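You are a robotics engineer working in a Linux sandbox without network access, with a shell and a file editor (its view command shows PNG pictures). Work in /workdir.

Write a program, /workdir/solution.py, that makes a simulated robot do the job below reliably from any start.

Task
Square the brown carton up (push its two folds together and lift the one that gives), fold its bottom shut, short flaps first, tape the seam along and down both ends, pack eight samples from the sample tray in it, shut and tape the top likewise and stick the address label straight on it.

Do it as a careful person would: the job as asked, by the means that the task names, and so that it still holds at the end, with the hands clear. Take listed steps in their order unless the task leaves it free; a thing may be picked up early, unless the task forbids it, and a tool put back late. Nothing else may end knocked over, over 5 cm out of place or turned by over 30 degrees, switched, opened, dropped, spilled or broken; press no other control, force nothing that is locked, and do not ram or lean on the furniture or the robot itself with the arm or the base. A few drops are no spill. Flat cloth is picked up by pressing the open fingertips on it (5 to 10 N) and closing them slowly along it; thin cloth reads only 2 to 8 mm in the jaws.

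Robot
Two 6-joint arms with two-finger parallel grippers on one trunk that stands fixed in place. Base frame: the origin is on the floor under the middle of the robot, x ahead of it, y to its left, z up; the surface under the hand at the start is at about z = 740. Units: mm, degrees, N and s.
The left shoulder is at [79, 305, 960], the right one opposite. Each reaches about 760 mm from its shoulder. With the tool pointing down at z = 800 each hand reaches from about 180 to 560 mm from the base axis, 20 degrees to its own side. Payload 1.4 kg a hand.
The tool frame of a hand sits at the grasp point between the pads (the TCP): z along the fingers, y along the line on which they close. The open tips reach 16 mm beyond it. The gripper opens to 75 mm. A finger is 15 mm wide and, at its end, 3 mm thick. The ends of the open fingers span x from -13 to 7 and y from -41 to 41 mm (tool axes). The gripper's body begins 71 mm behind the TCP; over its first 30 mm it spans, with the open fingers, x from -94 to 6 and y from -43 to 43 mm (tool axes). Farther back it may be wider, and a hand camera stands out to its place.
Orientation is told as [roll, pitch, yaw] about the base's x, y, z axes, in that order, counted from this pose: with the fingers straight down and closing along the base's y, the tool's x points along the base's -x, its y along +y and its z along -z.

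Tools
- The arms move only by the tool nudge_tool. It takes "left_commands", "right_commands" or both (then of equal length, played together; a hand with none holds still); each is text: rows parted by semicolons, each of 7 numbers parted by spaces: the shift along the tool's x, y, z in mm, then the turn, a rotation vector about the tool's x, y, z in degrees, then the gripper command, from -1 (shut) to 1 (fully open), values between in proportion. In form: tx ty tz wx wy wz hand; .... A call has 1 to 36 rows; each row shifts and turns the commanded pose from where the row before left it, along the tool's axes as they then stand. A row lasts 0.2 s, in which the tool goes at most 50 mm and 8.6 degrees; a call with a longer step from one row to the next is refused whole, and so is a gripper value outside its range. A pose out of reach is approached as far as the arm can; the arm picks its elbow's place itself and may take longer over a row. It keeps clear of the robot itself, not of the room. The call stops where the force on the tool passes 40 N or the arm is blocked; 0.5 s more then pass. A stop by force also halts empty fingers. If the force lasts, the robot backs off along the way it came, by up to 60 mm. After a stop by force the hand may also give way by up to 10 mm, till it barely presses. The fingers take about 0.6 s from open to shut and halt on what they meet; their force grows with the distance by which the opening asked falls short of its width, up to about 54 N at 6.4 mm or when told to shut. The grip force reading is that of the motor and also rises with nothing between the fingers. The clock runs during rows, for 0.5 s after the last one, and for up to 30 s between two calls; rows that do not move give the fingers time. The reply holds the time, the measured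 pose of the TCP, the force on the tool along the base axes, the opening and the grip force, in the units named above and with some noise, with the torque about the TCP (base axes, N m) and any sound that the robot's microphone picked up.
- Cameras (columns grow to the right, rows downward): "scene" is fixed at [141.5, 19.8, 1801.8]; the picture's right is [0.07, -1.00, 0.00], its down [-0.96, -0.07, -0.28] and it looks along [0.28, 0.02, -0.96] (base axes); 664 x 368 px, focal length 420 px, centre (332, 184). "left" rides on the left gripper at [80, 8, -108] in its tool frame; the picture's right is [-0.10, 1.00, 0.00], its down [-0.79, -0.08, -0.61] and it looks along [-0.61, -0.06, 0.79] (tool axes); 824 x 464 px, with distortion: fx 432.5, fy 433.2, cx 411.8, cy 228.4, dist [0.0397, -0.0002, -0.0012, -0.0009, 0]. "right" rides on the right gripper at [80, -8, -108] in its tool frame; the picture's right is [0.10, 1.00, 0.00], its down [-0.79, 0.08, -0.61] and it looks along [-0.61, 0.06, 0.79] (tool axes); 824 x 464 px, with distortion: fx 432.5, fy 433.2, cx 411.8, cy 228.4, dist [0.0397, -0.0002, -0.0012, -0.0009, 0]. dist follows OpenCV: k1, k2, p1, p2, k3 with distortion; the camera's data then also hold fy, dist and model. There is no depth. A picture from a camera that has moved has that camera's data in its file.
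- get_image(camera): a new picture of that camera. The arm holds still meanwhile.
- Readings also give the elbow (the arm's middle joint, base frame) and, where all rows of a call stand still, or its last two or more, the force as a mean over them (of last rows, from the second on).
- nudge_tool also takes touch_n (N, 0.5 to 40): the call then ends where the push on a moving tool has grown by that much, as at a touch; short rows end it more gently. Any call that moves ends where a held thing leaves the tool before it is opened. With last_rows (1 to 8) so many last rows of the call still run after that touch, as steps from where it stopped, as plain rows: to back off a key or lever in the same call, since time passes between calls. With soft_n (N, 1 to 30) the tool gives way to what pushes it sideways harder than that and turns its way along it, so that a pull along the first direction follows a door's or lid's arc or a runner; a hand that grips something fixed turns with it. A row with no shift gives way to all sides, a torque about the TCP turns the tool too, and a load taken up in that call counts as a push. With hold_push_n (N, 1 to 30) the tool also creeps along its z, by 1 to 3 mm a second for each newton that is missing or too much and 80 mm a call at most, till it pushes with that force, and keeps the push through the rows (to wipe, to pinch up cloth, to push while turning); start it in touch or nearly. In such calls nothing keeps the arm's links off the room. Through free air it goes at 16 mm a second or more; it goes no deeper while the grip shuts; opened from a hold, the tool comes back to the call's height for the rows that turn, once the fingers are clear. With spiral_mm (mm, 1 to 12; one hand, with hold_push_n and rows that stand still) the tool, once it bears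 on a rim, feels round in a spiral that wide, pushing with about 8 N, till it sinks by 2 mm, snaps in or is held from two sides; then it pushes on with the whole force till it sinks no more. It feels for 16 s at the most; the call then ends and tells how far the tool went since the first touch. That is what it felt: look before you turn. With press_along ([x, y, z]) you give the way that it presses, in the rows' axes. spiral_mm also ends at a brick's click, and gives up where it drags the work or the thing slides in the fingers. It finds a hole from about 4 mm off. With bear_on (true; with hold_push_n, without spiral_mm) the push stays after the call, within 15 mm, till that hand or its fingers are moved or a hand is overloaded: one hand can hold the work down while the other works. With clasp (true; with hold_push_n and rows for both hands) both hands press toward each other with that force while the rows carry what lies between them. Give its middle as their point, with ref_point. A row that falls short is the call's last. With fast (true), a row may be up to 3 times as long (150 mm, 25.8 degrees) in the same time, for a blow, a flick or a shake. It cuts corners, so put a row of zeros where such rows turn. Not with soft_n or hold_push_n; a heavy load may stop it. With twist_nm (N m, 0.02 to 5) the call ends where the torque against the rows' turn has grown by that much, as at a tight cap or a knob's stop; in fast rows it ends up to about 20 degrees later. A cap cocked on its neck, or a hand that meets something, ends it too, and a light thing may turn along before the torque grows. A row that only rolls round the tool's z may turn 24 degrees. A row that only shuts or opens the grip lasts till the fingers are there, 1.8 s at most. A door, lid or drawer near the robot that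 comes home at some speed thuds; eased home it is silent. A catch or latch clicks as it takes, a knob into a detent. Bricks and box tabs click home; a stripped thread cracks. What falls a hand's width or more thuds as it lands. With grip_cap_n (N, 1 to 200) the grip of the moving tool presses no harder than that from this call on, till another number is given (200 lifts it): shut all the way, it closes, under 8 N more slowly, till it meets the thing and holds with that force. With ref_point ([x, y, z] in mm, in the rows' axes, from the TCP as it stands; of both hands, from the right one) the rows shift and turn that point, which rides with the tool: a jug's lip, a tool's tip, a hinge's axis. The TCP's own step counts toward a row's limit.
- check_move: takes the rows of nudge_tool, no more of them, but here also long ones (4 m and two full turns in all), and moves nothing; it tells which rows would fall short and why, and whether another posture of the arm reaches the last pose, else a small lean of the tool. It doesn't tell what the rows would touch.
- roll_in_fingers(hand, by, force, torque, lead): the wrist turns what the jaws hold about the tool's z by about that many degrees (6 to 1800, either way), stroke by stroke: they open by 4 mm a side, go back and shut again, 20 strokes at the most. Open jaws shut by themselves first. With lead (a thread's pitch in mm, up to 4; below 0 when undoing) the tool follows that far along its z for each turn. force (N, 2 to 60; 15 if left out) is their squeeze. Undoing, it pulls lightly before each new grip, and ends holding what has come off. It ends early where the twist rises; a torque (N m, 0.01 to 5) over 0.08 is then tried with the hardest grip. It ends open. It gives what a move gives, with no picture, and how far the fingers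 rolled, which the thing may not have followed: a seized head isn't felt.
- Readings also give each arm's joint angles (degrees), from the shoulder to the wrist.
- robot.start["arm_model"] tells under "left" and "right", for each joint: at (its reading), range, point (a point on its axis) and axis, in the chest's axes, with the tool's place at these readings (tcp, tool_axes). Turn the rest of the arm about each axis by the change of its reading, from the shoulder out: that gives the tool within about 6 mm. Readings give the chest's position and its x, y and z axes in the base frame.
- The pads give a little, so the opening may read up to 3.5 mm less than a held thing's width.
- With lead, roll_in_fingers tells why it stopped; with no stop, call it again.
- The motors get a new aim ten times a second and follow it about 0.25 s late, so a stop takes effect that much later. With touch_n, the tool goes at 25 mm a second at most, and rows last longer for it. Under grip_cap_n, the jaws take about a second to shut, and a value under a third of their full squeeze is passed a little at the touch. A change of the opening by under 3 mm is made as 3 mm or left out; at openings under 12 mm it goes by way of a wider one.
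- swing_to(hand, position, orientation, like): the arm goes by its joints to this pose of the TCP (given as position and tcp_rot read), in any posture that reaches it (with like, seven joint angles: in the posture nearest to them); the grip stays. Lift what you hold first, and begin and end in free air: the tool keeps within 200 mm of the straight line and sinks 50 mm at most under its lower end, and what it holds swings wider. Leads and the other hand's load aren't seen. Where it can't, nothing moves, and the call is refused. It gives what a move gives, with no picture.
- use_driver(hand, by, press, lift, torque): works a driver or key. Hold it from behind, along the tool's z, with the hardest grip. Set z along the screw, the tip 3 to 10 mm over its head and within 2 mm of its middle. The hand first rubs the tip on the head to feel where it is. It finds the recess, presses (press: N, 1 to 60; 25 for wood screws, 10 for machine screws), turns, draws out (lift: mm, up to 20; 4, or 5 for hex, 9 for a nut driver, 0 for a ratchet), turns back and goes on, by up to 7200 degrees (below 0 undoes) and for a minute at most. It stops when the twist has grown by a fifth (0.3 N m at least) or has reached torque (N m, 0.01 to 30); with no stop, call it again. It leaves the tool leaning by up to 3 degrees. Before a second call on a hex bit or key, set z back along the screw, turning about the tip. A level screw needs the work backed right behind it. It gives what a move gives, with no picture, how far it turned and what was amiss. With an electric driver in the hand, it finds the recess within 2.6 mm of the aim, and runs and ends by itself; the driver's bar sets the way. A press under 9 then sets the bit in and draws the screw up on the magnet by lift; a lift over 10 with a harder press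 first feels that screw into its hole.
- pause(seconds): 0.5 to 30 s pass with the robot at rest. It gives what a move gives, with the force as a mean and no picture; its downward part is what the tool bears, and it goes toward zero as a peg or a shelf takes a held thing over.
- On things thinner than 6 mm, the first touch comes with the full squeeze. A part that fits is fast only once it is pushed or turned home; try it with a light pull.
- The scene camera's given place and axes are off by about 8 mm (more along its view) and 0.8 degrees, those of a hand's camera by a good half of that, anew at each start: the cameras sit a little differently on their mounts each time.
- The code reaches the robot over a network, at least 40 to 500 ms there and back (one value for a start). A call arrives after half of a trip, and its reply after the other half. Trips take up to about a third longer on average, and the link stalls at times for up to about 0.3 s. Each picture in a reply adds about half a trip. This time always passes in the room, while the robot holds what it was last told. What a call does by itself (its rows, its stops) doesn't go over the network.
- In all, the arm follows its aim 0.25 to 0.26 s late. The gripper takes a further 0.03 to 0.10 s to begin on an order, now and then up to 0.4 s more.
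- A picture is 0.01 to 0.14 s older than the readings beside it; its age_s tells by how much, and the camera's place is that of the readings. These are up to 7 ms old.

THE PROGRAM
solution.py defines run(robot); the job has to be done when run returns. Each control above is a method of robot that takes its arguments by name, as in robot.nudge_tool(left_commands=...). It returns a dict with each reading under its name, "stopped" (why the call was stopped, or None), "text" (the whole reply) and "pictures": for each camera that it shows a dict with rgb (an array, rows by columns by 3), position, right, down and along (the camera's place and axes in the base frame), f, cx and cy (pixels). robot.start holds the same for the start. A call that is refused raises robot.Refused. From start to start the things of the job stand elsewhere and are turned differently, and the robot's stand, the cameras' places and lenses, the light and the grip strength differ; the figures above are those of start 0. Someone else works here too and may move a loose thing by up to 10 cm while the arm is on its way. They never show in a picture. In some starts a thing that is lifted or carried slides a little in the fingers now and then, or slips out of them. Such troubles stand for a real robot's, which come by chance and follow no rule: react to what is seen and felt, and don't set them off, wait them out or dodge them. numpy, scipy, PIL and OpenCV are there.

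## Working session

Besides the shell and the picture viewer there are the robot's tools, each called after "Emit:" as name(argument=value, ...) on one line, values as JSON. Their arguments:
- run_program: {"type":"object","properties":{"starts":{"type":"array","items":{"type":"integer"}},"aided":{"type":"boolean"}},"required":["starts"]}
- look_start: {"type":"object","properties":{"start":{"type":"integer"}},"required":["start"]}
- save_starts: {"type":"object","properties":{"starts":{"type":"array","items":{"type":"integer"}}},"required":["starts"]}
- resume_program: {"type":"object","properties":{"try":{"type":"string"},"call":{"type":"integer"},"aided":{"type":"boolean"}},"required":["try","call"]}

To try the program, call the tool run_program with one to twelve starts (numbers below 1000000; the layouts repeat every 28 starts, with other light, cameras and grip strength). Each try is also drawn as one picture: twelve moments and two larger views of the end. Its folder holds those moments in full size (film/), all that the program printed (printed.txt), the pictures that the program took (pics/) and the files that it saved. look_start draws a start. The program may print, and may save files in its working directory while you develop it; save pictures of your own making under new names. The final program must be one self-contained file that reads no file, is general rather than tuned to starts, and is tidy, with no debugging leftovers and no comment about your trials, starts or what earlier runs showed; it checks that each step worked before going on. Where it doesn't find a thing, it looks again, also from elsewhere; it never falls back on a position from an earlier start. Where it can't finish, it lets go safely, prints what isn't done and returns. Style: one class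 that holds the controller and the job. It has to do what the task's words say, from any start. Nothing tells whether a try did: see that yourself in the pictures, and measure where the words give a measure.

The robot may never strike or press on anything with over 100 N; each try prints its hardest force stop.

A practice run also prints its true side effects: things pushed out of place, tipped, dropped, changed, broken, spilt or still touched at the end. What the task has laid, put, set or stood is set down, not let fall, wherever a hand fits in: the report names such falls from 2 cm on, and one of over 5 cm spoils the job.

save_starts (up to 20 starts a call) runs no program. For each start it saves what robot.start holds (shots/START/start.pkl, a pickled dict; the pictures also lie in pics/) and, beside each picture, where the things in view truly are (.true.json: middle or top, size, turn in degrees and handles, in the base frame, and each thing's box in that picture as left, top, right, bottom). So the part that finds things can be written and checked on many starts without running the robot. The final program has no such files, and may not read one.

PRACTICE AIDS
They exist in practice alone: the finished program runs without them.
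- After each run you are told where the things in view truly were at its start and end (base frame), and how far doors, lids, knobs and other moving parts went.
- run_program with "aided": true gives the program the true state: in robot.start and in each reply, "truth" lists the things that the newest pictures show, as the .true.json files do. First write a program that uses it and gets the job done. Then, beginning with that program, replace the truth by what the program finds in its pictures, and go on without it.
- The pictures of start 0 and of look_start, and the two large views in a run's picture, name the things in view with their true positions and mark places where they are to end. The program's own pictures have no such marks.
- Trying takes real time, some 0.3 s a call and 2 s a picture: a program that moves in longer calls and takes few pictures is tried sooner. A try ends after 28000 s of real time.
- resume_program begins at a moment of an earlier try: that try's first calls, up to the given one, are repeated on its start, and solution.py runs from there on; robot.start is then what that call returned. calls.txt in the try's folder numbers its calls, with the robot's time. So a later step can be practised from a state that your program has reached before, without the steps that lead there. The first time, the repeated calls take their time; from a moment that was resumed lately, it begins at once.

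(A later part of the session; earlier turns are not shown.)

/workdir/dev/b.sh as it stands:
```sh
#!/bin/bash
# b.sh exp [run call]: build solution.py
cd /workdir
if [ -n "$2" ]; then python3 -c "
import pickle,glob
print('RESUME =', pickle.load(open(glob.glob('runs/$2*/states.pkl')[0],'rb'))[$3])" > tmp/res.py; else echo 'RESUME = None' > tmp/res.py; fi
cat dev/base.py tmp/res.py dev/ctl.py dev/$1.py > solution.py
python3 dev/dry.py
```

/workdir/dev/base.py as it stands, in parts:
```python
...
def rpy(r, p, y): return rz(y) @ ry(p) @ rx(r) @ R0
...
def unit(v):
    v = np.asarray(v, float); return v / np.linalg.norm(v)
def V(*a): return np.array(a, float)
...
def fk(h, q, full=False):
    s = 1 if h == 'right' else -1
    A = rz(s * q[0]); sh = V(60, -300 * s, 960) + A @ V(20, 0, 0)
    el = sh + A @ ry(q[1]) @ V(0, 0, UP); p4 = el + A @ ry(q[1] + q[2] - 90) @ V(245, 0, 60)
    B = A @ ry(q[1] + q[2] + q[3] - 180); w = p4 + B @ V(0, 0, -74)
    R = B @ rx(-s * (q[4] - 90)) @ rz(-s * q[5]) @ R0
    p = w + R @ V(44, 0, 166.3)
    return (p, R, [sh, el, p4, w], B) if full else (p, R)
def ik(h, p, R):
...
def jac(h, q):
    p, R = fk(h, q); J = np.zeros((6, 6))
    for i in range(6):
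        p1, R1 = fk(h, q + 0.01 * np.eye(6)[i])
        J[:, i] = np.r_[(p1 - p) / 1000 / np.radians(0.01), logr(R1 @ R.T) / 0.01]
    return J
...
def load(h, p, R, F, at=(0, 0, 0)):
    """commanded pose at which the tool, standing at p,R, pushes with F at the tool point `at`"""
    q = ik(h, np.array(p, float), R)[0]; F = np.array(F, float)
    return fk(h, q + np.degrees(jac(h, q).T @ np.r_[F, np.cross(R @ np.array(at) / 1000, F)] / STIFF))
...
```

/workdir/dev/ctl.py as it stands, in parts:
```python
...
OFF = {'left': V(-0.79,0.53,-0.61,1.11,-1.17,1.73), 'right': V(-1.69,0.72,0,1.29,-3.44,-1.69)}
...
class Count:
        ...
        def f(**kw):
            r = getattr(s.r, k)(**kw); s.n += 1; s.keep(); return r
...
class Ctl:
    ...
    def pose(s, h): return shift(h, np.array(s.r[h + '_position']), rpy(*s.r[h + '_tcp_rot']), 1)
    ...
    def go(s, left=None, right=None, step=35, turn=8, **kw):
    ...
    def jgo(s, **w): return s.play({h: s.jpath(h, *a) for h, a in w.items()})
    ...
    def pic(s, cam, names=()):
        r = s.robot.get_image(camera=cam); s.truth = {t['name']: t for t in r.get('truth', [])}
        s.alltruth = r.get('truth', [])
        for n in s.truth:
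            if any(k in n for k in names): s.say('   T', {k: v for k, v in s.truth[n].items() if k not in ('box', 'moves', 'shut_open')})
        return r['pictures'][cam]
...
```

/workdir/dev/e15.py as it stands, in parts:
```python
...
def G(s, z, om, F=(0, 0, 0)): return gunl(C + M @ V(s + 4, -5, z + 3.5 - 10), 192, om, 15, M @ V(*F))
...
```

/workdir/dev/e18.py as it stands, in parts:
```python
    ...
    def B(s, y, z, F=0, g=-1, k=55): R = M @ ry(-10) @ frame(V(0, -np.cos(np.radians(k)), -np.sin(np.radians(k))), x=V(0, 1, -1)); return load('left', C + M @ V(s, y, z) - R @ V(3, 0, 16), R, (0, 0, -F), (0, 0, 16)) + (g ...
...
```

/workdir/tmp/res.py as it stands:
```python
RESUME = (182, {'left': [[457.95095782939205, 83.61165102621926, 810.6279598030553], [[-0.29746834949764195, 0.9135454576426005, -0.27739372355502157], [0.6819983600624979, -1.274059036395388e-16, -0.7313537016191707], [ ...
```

View /workdir/tmp/a.png

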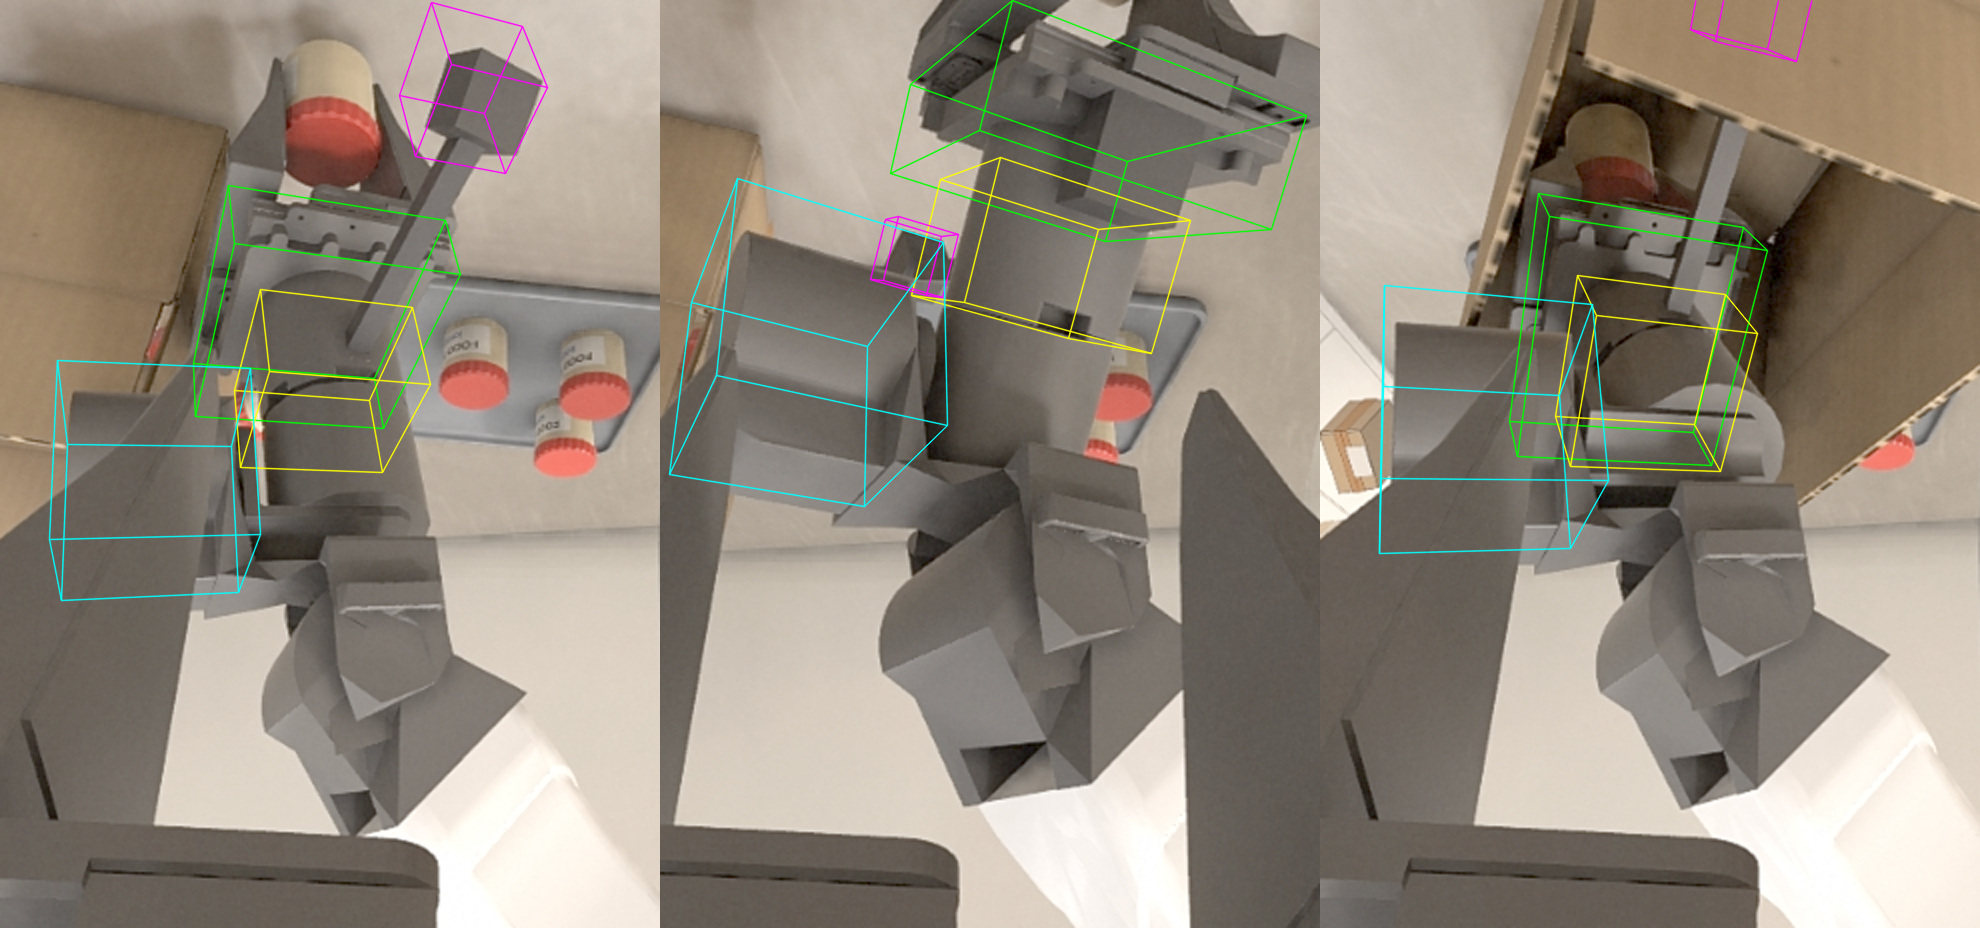

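```bash
cd /workdir
python3 -c "
import pickle,cv2; print(cv2.__version__, hasattr(cv2,'SIFT_create')); import scipy; print(scipy.__version__)
m=pickle.load(open('dev/mounts.pkl','rb')); import numpy as np
o={}
for st in (2,22,25):
    s=pickle.load(open(f'shots/{st}/start.pkl','rb')); o[round(s['left_position'][0],0)]=m[st,'left'][0].round(2).tolist()
print(o); open('tmp/o.py','w').write('OO=%r\n'%o)"
(cat tmp/o.py; cat <<'EOF'
def run(robot):
    OFF['left'] = V(*OO[min(OO, key=lambda k: abs(k - robot.start['left_position'][0]))])
    c = Ctl(robot); c.quiet = True
    c.jgo(right=(V(250, -520, 1000), rpy(0, -10, -40)), left=(V(300, 400, 1000), rpy(0, -10, 0))); c.pic('scene')
    js = [V(*t['centre']) for t in c.alltruth if t['name'] == 'sample'] or [V(355, 275, 768)]; j = min(js, key=lambda p: abs(np.hypot(p[0] - 60, p[1] - 300) - 350))
    R = rpy(0, -10, np.degrees(np.arctan2(j[1] - 300, j[0] - 60)))
    c.jgo(left=(j + V(0, 0, 90), R, 0.9)); c.pic('left')
    j = min([V(*t['centre']) for t in c.alltruth if t['name'] == 'sample'] or [j], key=lambda p: np.linalg.norm(p - j))
    c.go(left=[(j + V(0, 0, 80), R), (j + V(0, 0, 10), R)], step=15); c.go(left=(None, None, -1), grip_cap_n=40); c.go(left=(j + V(0, 0, 180), R)); c.pic('left')
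    rng = np.random.default_rng(1); D = []; q0 = ik('left', *c.cmd['left'])[0]
    def ok(q):
        p, R, (sh, el, p4, w), B = fk('left', q, True)
        return all(200 < x[0] < 620 and -120 < x[1] < 600 and 880 < x[2] < 1250 for x in (p, w, p + R @ V(100, 0, -120), p + R @ V(-94, 0, -60))) and p[2] < 1100
    while len(D) < 140:
        q = np.clip(q0 + rng.normal(0, 1, 6) * V(15, 15, 20, 25, 30, 50), [-60, -10, 25, -60, 15, -110], [70, 90, 150, 84, 165, 110])
        if not all(ok(q0 + (q - q0) * t) for t in (0.3, 0.6, 1)): continue
        c.jgo(left=fk('left', q)); q0 = ik('left', *c.cmd['left'])[0]; p = c.pose('left')[0]
        t = min([t for t in c.r.get('truth', []) if t['name'] == 'sample'] or [{'centre': p}], key=lambda t: np.linalg.norm(t['centre'] - p))
        D.append((c.r['left_position'], c.r['left_tcp_rot'], c.r['left_force'], t, q))
    pickle.dump(D, open('jar.pkl', 'wb'))
EOF
) > dev/e22.py; dev/b.sh e22; rm -f jar.pkl
```

```text
4.12.0 True
1.16.1
{370.0: [0.85, -0.29, 0.68, -1.69, 2.53, 2.98], 348.0: [-0.72, 0.34, -0.35, 0.84, -0.79, 1.5], 320.0: [-0.79, 0.53, -0.61, 1.11, -1.17, 1.73]}
dry ok
```

Emit:
run_program(starts=[2,22,25], aided=true)

```text
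start 2: the program ran to its end; ended at 379 s after 148 calls; force stops 2, the hardest at 64 N; side effects: fs pot5 is still touched; picture: runs/054_start2/film.png
truly, at the start (base frame, mm): brown carton middle [465.0, 1.0, 742.0], turned -94.0 degrees; sample middle [322.0, 270.0, 768.0], turned 96.0 degrees; brown carton inside top [416.0, 4.0, 818.0], turned -94.0 degrees; sample middle [400.0, 355.0, 768.0], turned 88.0 degrees; sample middle [322.0, 354.0, 768.0], turned 103.0 degrees; sample middle [400.0, 271.0, 768.0], turned 81.0 degrees; sample middle [556.0, 356.0, 768.0], turned 85.0 degrees; sample middle [556.0, 272.0, 768.0], turned 78.0 degrees; sample middle [478.0, 271.0, 768.0], turned 93.0 degrees; sample middle [478.0, 355.0, 768.0], turned 100.0 degrees; address label middle [485.0, -514.0, 820.0], turned -90.0 degrees; sample tray middle [439.0, 313.0, 746.0], turned 91.0 degrees; brown carton left bottom flap middle [378.0, 41.0, 748.0], turned to 0.0 degrees (shut 90.0, open 0.0); brown carton front bottom flap middle [371.0, 7.0, 742.0], turned to 0.0 degrees (shut 90.0, open 0.0); brown carton back bottom flap middle [362.0, -143.0, 751.0], turned to 0.0 degrees (shut 90.0, open 0.0); brown carton left wall middle [467.0, 36.0, 748.0], turned to 2.0 degrees (shut 90.0, open 0.0)
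truly, at the end (base frame, mm): brown carton middle [465.0, 1.0, 742.0], turned -94.0 degrees; sample middle [453.0, 166.0, 997.0], turned -84.0 degrees; sample middle [556.0, 272.0, 768.0], turned 78.0 degrees; sample middle [322.0, 354.0, 768.0], turned 102.0 degrees; sample middle [400.0, 271.0, 768.0], turned 81.0 degrees; sample middle [556.0, 356.0, 768.0], turned 85.0 degrees; sample middle [478.0, 271.0, 768.0], turned 92.0 degrees; sample middle [478.0, 355.0, 768.0], turned 99.0 degrees; address label middle [485.0, -514.0, 820.0], turned -90.0 degrees; sample middle [322.0, 270.0, 768.0], turned 95.0 degrees; brown carton left wall middle [467.0, 36.0, 748.0], turned to 2.0 degrees (shut 90.0, open 0.0); brown carton left bottom flap middle [378.0, 41.0, 748.0], turned to 0.0 degrees (shut 90.0, open 0.0); sample tray middle [439.0, 313.0, 746.0], turned 90.0 degrees; brown carton left top flap middle [557.0, 30.0, 748.0], turned to 0.0 degrees (shut 90.0, open 0.0); brown carton front bottom flap middle [371.0, 7.0, 742.0], turned to 0.0 degrees (shut 90.0, open 0.0); brown carton front top flap middle [559.0, -6.0, 742.0], turned to 0.0 degrees (shut 90.0, open 0.0)
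truly, parts that move: brown carton left bottom flap turns from 90 (shut) to 0 (open) degrees: 0 at the start, 0 to 0 on the way, 0 at the end; brown carton front bottom flap turns from 90 (shut) to 0 (open) degrees: 0 at the start, 0 to 0 on the way, 0 at the end; brown carton back bottom flap turns from 90 (shut) to 0 (open) degrees: 0 at the start, 0 to 0 on the way, 0 at the end; brown carton left wall turns from 90 (shut) to 0 (open) degrees: 2 at the start, 2 to 2 on the way, 2 at the end; brown carton right bottom flap turns from 90 (shut) to 0 (open) degrees: -0 at the start, -0 to -0 on the way, -0 at the end; brown carton left top flap turns from 90 (shut) to 0 (open) degrees: 0 at the start, 0 to 0 on the way, 0 at the end; brown carton back wall turns from 90 (shut) to 0 (open) degrees: 178 at the start, 178 to 178 on the way, 178 at the end; brown carton front top flap turns from 90 (shut) to 0 (open) degrees: 0 at the start, 0 to 0 on the way, 0 at the end

start 22: the program crashed; ended at 40 s after 21 calls; force stops 0; side effects: fs pot2 is still touched; picture: runs/054_start22/film.png
truly, at the start (base frame, mm): brown carton middle [409.0, 0.0, 742.0], turned -80.0 degrees; sample middle [466.0, 299.0, 768.0], turned -114.0 degrees; brown carton inside top [360.0, -8.0, 818.0], turned -80.0 degrees; sample middle [294.0, 258.0, 768.0], turned -110.0 degrees; sample middle [391.0, 319.0, 768.0], turned -103.0 degrees; sample middle [315.0, 339.0, 768.0], turned -117.0 degrees; sample middle [369.0, 238.0, 768.0], turned -96.0 degrees; sample middle [520.0, 198.0, 768.0], turned -93.0 degrees; sample middle [444.0, 218.0, 768.0], turned -107.0 degrees; sample middle [541.0, 279.0, 768.0], turned -100.0 degrees; address label middle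 [385.0, -514.0, 820.0], turned -90.0 degrees; brown carton front bottom flap middle [316.0, -16.0, 742.0], turned to 0.0 degrees (shut 90.0, open 0.0); brown carton left bottom flap middle [314.0, 19.0, 748.0], turned to 0.0 degrees (shut 90.0, open 0.0); sample tray middle [417.0, 268.0, 746.0], turned -105.0 degrees; brown carton back bottom flap middle [342.0, -164.0, 751.0], turned to 0.0 degrees (shut 90.0, open 0.0); brown carton left wall middle [403.0, 35.0, 748.0], turned to 2.0 degrees (shut 90.0, open 0.0)
truly, at the end (base frame, mm): brown carton middle [409.0, 0.0, 742.0], turned -80.0 degrees; sample middle [420.0, 443.0, 1040.0], turned -102.0 degrees; brown carton inside top [360.0, -8.0, 818.0], turned -80.0 degrees; sample middle [294.0, 258.0, 768.0], turned -110.0 degrees; sample middle [315.0, 339.0, 768.0], turned -117.0 degrees; sample middle [369.0, 238.0, 768.0], turned -96.0 degrees; sample middle [520.0, 198.0, 768.0], turned -93.0 degrees; sample middle [444.0, 218.0, 768.0], turned -107.0 degrees; sample middle [541.0, 279.0, 768.0], turned -100.0 degrees; address label middle [385.0, -514.0, 820.0], turned -90.0 degrees; sample middle [466.0, 299.0, 768.0], turned -114.0 degrees; label feeder middle [411.0, -514.0, 782.0], turned -90.0 degrees; tape gun tray middle [380.0, -441.0, 746.0], turned -90.0 degrees; red tape gun middle [376.0, -368.0, 774.0], turned 0.0 degrees; sample tray middle [417.0, 268.0, 746.0], turned -105.0 degrees; brown carton back bottom flap middle [342.0, -164.0, 751.0], turned to 0.0 degrees (shut 90.0, open 0.0)
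truly, parts that move: brown carton front bottom flap turns from 90 (shut) to 0 (open) degrees: 0 at the start, 0 to 0 on the way, 0 at the end; brown carton left bottom flap turns from 90 (shut) to 0 (open) degrees: 0 at the start, 0 to 0 on the way, 0 at the end; brown carton back bottom flap turns from 90 (shut) to 0 (open) degrees: 0 at the start, 0 to 0 on the way, 0 at the end; brown carton left wall turns from 90 (shut) to 0 (open) degrees: 2 at the start, 2 to 2 on the way, 2 at the end; brown carton left top flap turns from 90 (shut) to 0 (open) degrees: 0 at the start, 0 to 0 on the way, 0 at the end
Traceback (most recent call last):
  File "solution.py", line 181, in run
    c.jgo(left=fk('left', q)); q0 = ik('left', *c.cmd['left'])[0]; p = c.pose('left')[0]
    ~~~~~^^^^^^^^^^^^^^^^^^^^
  File "solution.py", line 139, in jgo
    def jgo(s, **w): return s.play({h: s.jpath(h, *a) for h, a in w.items()})
                            ~~~~~~^^^^^^^^^^^^^^^^^^^^^^^^^^^^^^^^^^^^^^^^^^^
  File "solution.py", line 92, in play
    if m < -0.5: raise RuntimeError(f'UNREACH {h} {i}/{len(v)} {p} {torpy(R)} {q} {m:.1f}')
                 ^^^^^^^^^^^^^^^^^^^^^^^^^^^^^^^^^^^^^^^^^^^^^^^^^^^^^^^^^^^^^^^^^^^^^^^^^^
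RuntimeError: UNREACH left 0/11 [ 421.   434.3 1051.1] [-31.  -15.9  18.7] [-32.8  30.4  53.4  89.   56.2 -16.3] -1.0

start 25: the program ran to its end; ended at 376 s after 148 calls; force stops 0; side effects: fs pot4 is still touched; picture: runs/054_start25/film.png
truly, at the start (base frame, mm): brown carton middle [400.0, -1.0, 742.0], turned -90.0 degrees; sample middle [501.0, 221.0, 768.0], turned 72.0 degrees; brown carton inside top [350.0, -1.0, 818.0], turned -90.0 degrees; sample middle [457.0, 327.0, 768.0], turned 68.0 degrees; sample middle [383.0, 354.0, 768.0], turned 82.0 degrees; sample middle [575.0, 195.0, 768.0], turned 58.0 degrees; sample middle [355.0, 275.0, 768.0], turned 75.0 degrees; sample middle [428.0, 248.0, 768.0], turned 61.0 degrees; sample middle [530.0, 300.0, 768.0], turned 79.0 degrees; sample middle [603.0, 274.0, 768.0], turned 65.0 degrees; address label middle [435.0, -514.0, 820.0], turned -90.0 degrees; brown carton front bottom flap middle [306.0, -1.0, 742.0], turned to 0.0 degrees (shut 90.0, open 0.0); brown carton left bottom flap middle [310.0, 34.0, 748.0], turned to 0.0 degrees (shut 90.0, open 0.0); brown carton back bottom flap middle [306.0, -151.0, 751.0], turned to 0.0 degrees (shut 90.0, open 0.0); brown carton left wall middle [400.0, 34.0, 748.0], turned to 2.0 degrees (shut 90.0, open 0.0); sample tray middle [479.0, 274.0, 746.0], turned 70.0 degrees
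truly, at the end (base frame, mm): brown carton middle [400.0, -1.0, 742.0], turned -90.0 degrees; sample middle [496.0, 345.0, 993.0], turned 114.0 degrees; brown carton inside top [350.0, -1.0, 818.0], turned -90.0 degrees; sample middle [457.0, 327.0, 768.0], turned 68.0 degrees; sample middle [383.0, 354.0, 768.0], turned 82.0 degrees; sample middle [575.0, 195.0, 768.0], turned 58.0 degrees; sample middle [355.0, 275.0, 768.0], turned 75.0 degrees; sample middle [530.0, 300.0, 768.0], turned 79.0 degrees; sample middle [603.0, 274.0, 768.0], turned 65.0 degrees; address label middle [435.0, -514.0, 820.0], turned -90.0 degrees; sample middle [501.0, 221.0, 768.0], turned 72.0 degrees; sample tray middle [479.0, 274.0, 746.0], turned 70.0 degrees; label feeder middle [461.0, -514.0, 782.0], turned -90.0 degrees; tape gun tray middle [430.0, -441.0, 746.0], turned -90.0 degrees; red tape gun middle [426.0, -368.0, 774.0], turned 0.0 degrees; brown carton left top flap middle [490.0, 34.0, 748.0], turned to 0.0 degrees (shut 90.0, open 0.0)
truly, parts that move: brown carton front bottom flap turns from 90 (shut) to 0 (open) degrees: 0 at the start, 0 to 0 on the way, 0 at the end; brown carton left bottom flap turns from 90 (shut) to 0 (open) degrees: 0 at the start, 0 to 0 on the way, 0 at the end; brown carton back bottom flap turns from 90 (shut) to 0 (open) degrees: 0 at the start, 0 to 0 on the way, 0 at the end; brown carton left wall turns from 90 (shut) to 0 (open) degrees: 2 at the start, 2 to 2 on the way, 2 at the end; brown carton left top flap turns from 90 (shut) to 0 (open) degrees: 0 at the start, 0 to 0 on the way, 0 at the end; brown carton front top flap turns from 90 (shut) to 0 (open) degrees: 0 at the start, 0 to 0 on the way, 0 at the end; brown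 carton back top flap turns from 90 (shut) to 0 (open) degrees: 0 at the start, 0 to 0 on the way, 0 at the end; brown carton back wall turns from 90 (shut) to 0 (open) degrees: 178 at the start, 178 to 178 on the way, 178 at the end
```

```bash
cd /workdir; cut -c1-170 runs/054_start2/log.txt; cat > tmp/f3.py <<'EOF'
exec(open('dev/base.py').read()); from scipy.optimize import least_squares
np.set_printoptions(precision=2)
def grav(q,h='left'):
    def U(q):
        p,R,(sh,el,p4,w),B=fk(h,q,True)
        return 9.81e-3*(1.2*(sh+el)[2]/2+0.9*(el+p4)[2]/2+0.45*(p4+B@V(40,0,-55))[2]+0.35*w[2]+0.7*(w+R@V(0,0,70))[2])
    return np.array([(U(q+.01*e)-U(q))/np.radians(.01) for e in np.eye(6)])
for st in (2,25):
    D=pickle.load(open(f'runs/054_start{st}/jar.pkl','rb'))
    Q=np.array([ik('left',V(*d[0]),rpy(*d[1]))[0] for d in D]); P=np.array([d[3]['centre'] for d in D]); G=np.array([grav(q) for q in Q]); S=np.sign(np.diff(Q,axis=0,prepend=Q[:1]))
    print(st,'grav range',G.min(0),G.max(0))
    for name,Fs in (('const',[]),('grav',[G]),('grav+dir',[G,S]),('grav+tanh',[G,np.tanh(G/.1)]),('grav+lin',[G,np.radians(Q-Q.mean(0))]),('grav+sin',[G,np.sin(np.radians(Q)),np.cos(np.radians(Q))])):
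        def res(x):
            q=Q+x[3:9]+sum(F*x[9+6*i:15+6*i] for i,F in enumerate(Fs))
            return np.r_[np.ravel([p+R@x[:3] for p,R in (fk('left',a) for a in q)]-P),x[3:]*.1,x[1]*3]
        r=least_squares(res,np.zeros(9+6*len(Fs)),loss='soft_l1'); e=r.fun[:3*len(Q)].reshape(-1,3)
        print(' ',name,'rms',np.sqrt((e**2).mean(0)),'max %.1f'%abs(e).max(),r.x[:3],*r.x[3:].reshape(-1,6))
EOF
python3 tmp/f3.py
```

```text
#27 l 504,491,1051 -22,-8,78 e 2,-15,1 1,1,-1 F -1,-1,-1 w43 stopped in row 4 (left hand): the force on the tool passed its limit at 64 N (the readings the left forearm l
#121 l 293,563,1003 -34,-82,132 e 4,-28,-33 -5,9,-6 F 2,0,1 w42 stopped in row 4 (left hand): the force on the tool passed its limit at 55 N (the readings
2 grav range [ -0.   -12.34  -5.95  -1.49  -0.46   0.  ] [ 0.   -3.68 -3.56  0.73  0.46  0.  ]
  const rms [2.35 3.   2.97] max 8.4 [-1.39 -0.01 10.17] [ 0.9  -1.04  1.76 -1.7   2.68  3.68]
  grav rms [2.15 3.34 1.27] max 9.7 [-0.73 -0.   11.13] [ 0.98 -2.95  4.41 -2.33  2.7   3.05] [-0.   -0.18  0.45 -0.66  0.04  0.  ]
  grav+dir rms [2.07 3.28 1.31] max 9.6 [-0.8  -0.   10.95] [ 0.98 -2.93  4.46 -2.26  2.73  3.15] [ 0.   -0.18  0.47 -0.64 -0.04  0.  ] [ 0.06 -0.05 -0.03 -0.05  0.13  0.34]
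  grav+tanh rms [2.03 3.3  1.14] max 10.6 [-0.88 -0.   10.65] [ 0.95 -1.39  2.25 -2.34  2.73  3.15] [ 0.   -0.17  0.46  0.17  1.61 -0.  ] [-0.    1.39 -2.26 -0.59 -0.48  0.  ]
  grav+lin rms [1.56 2.02 1.08] max 6.1 [-0.67 -0.   11.75] [ 0.92 -3.04  4.45 -3.06  2.23  3.02] [ 0.   -0.15  0.38 -1.14  1.44 -0.  ] [ 0.91 -0.24 -0.38  0.4  -0.51 -0.09]
  grav+sin rms [1.41 1.95 1.15] max 5.9 [-0.7 -0.  12.2] [ 0.97 -3.71  3.59 -2.71  2.3   2.73] [-0.   -0.06  0.07 -1.05  2.91 -0.  ] [ 0.92  0.99 -0.41 -0.15  0.23 -0.38] [-0.23  0.88  0.49 -1.16  1.43 -0.11]
25 grav range [ -0.   -12.31  -6.07  -1.27  -0.46   0.  ] [ 0.   -2.24 -3.06  0.73  0.47  0.  ]
  const rms [1.54 1.47 0.84] max 5.8 [ 4.16 -0.    9.78] [-0.68  0.73 -0.64  1.17 -1.07  1.5 ]
  grav rms [1.03 1.57 0.69] max 5.9 [ 4.15 -0.   10.82] [-0.67  0.68 -1.5   0.98 -1.09  1.45] [ 0.    0.01 -0.14 -0.71 -1.18  0.  ]
  grav+dir rms [1.02 1.35 0.67] max 4.7 [ 4.25 -0.   10.93] [-0.67  0.62 -1.47  0.96 -1.11  1.45] [ 0.    0.01 -0.14 -0.73 -1.24 -0.  ] [-0.11 -0.02 -0.   -0.01 -0.05 -0.22]
  grav+tanh rms [1.04 1.54 0.69] max 5.7 [ 4.12 -0.   10.71] [-0.67  0.35 -0.76  0.92 -1.1   1.42] [-0.    0.01 -0.15 -0.39 -1.15 -0.  ] [-0.   -0.35  0.76 -0.26  0.02  0.  ]
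  grav+lin rms [1.1  1.19 0.68] max 4.1 [ 4.05 -0.    9.71] [-0.63  1.33 -1.7   0.56 -1.    1.25] [-0.    0.09 -0.24 -0.79  0.52  0.  ] [-0.35  0.42 -0.06  0.62 -0.41 -0.05]
  grav+sin rms [1.06 1.18 0.66] max 3.5 [ 4.07 -0.    9.76] [-0.31  1.36 -1.91 -0.19 -1.18  1.29] [ 0.    0.13 -0.33 -0.7   0.65 -0.  ] [-0.46  0.82 -0.27  0.96  0.23 -0.05] [-0.27 -0.02  0.02 -0.13  0.59  0.19]
```

```bash
cd /workdir; cut -c100-400 runs/054_start2/log.txt; cat > tmp/f4.py <<'EOF'
exec(open('tmp/f3.py').read().split('for st in')[0])
for st in (2,25):
    D=pickle.load(open(f'runs/054_start{st}/jar.pkl','rb'))
    Q=np.array([ik('left',V(*d[0]),rpy(*d[1]))[0] for d in D]); P=np.array([d[3]['centre'] for d in D]); G=np.array([grav(q) for q in Q]); S=np.sign(np.diff(Q,axis=0,prepend=Q[:1]))
    def res(x): return np.r_[np.ravel([p+R@x[:3] for p,R in (fk('left',a) for a in Q+x[3:])]-P),x[1]*3]
    r=least_squares(res,np.zeros(9)); x=r.x; e=-r.fun[:-1]; n=len(Q)
    J=r.jac[:-1]; Jq=J[:,3:]; rep=lambda f:np.repeat(f,3); F={}
    for j in range(6):
        F[f'grav{j+1}']=[Jq[:,j]*rep(G[:,j])]; F[f'dir{j+1}']=[Jq[:,j]*rep(S[:,j])]; F[f'sgn{j+1}']=[Jq[:,j]*rep(np.tanh(G[:,j]/.05))]; F[f'time{j+1}']=[Jq[:,j]*rep(np.arange(n)/n)]
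        for k in (1,2,3,4,6,8,10): F[f'sin{k}q{j+1}']=[Jq[:,j]*rep(f(k*np.radians(Q[:,j]))) for f in (np.sin,np.cos)]
    F['base']=list(np.tile(np.eye(3),(n,1)).T); F['basetilt']=[np.cross(a,P-V(60,300,960)).ravel()/57.3 for a in np.eye(3)[:2]]
    K=[fk('left',q,True) for q in Q+x[3:]]
    for i in range(3): F[f'len{i}']=[np.ravel([unit(k[2][i+1]-k[2][i]) for k in K])]
    for i in range(3): F[f'Boff{i}']=[np.ravel([k[3][:,i] for k in K])]
    for t in range(5,n-4): F[f'slip{t}']=[J[:,a]*rep(np.arange(n)>=t) for a in range(3)]
    A=J; print(st,'rms %.2f'%e.std(),x); sel=[]
    for it in range(10):
        def sc(k): B=np.column_stack([A,*F[k]]); return np.sum((e-B@np.linalg.lstsq(B,e,rcond=1e-8)[0])**2)*(1+.01*len(F[k]))
        k=min(F,key=sc); A=np.column_stack([A,*F[k]]); c=np.linalg.lstsq(A,e,rcond=1e-8)[0]; sel.append((k,(e-A@c).std()))
    i=9; print('  const',x+c[:9])
    for k,s in sel: print('  ',k,'%.2f'%s,c[i:i+len(F[k])]); i+=len(F[k])
EOF
python3 tmp/f4.py
```

```text
e on the tool passed its limit at 64 N (the readings the left forearm leant on something, up to 11 N
orce on the tool passed its limit at 55 N (the readings
2 rms 2.68 [-1.15  0.   10.14  0.89 -0.95  1.58 -1.66  2.66  3.43]
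  const [ -0.77 215.75  13.71   0.66   0.28   0.07  -1.95   2.57 291.49]
   base 1.35 [-7.69 -0.91 -0.98]
   slip112 0.99 [ 0.65 -0.35 -4.11]
   basetilt 0.89 [-0.1  -1.02]
   grav2 0.82 [-0.05]
   dir1 0.76 [-0.09]
   sgn4 0.72 [-0.15]
   sgn5 0.70 [-0.24]
   grav4 0.68 [-0.35]
   slip64 0.66 [ 5.52 -2.7   4.28]
   slip63 0.57 [-4.96  2.76 -4.57]
25 rms 1.31 [ 4.21  0.    9.75 -0.67  0.77 -0.71  1.2  -1.07  1.52]
  const [ 4.27 70.12 10.55 -0.32  0.19 -0.58  1.5  -1.14 84.64]
   base 0.86 [ 3.63  2.37 -3.8 ]
   grav2 0.79 [-0.04]
   dir1 0.74 [-0.08]
   basetilt 0.70 [-0.06 -0.62]
   sgn4 0.66 [-0.14]
   sgn5 0.65 [-0.11]
   grav4 0.63 [-0.44]
   slip70 0.61 [ 0.9   0.2  -2.11]
   slip66 0.59 [-0.72 -0.28  1.71]
   grav5 0.58 [-0.73]
```

```bash
cd /workdir
python3 - <<'EOF'
import cv2,numpy as np
ims=[]
for i in range(28):
    im=cv2.resize(cv2.imread(f'/workdir/shots/{i}/pics/000_scene.png'),(498,276),interpolation=cv2.INTER_AREA); cv2.putText(im,str(i),(3,22),0,.8,(255,0,255),2); ims.append(im)
cv2.imwrite('/workdir/tmp/a.png',np.vstack([np.hstack(ims[i:i+4]) for i in range(0,28,4)]))
EOF
```

```text
(no output)
```

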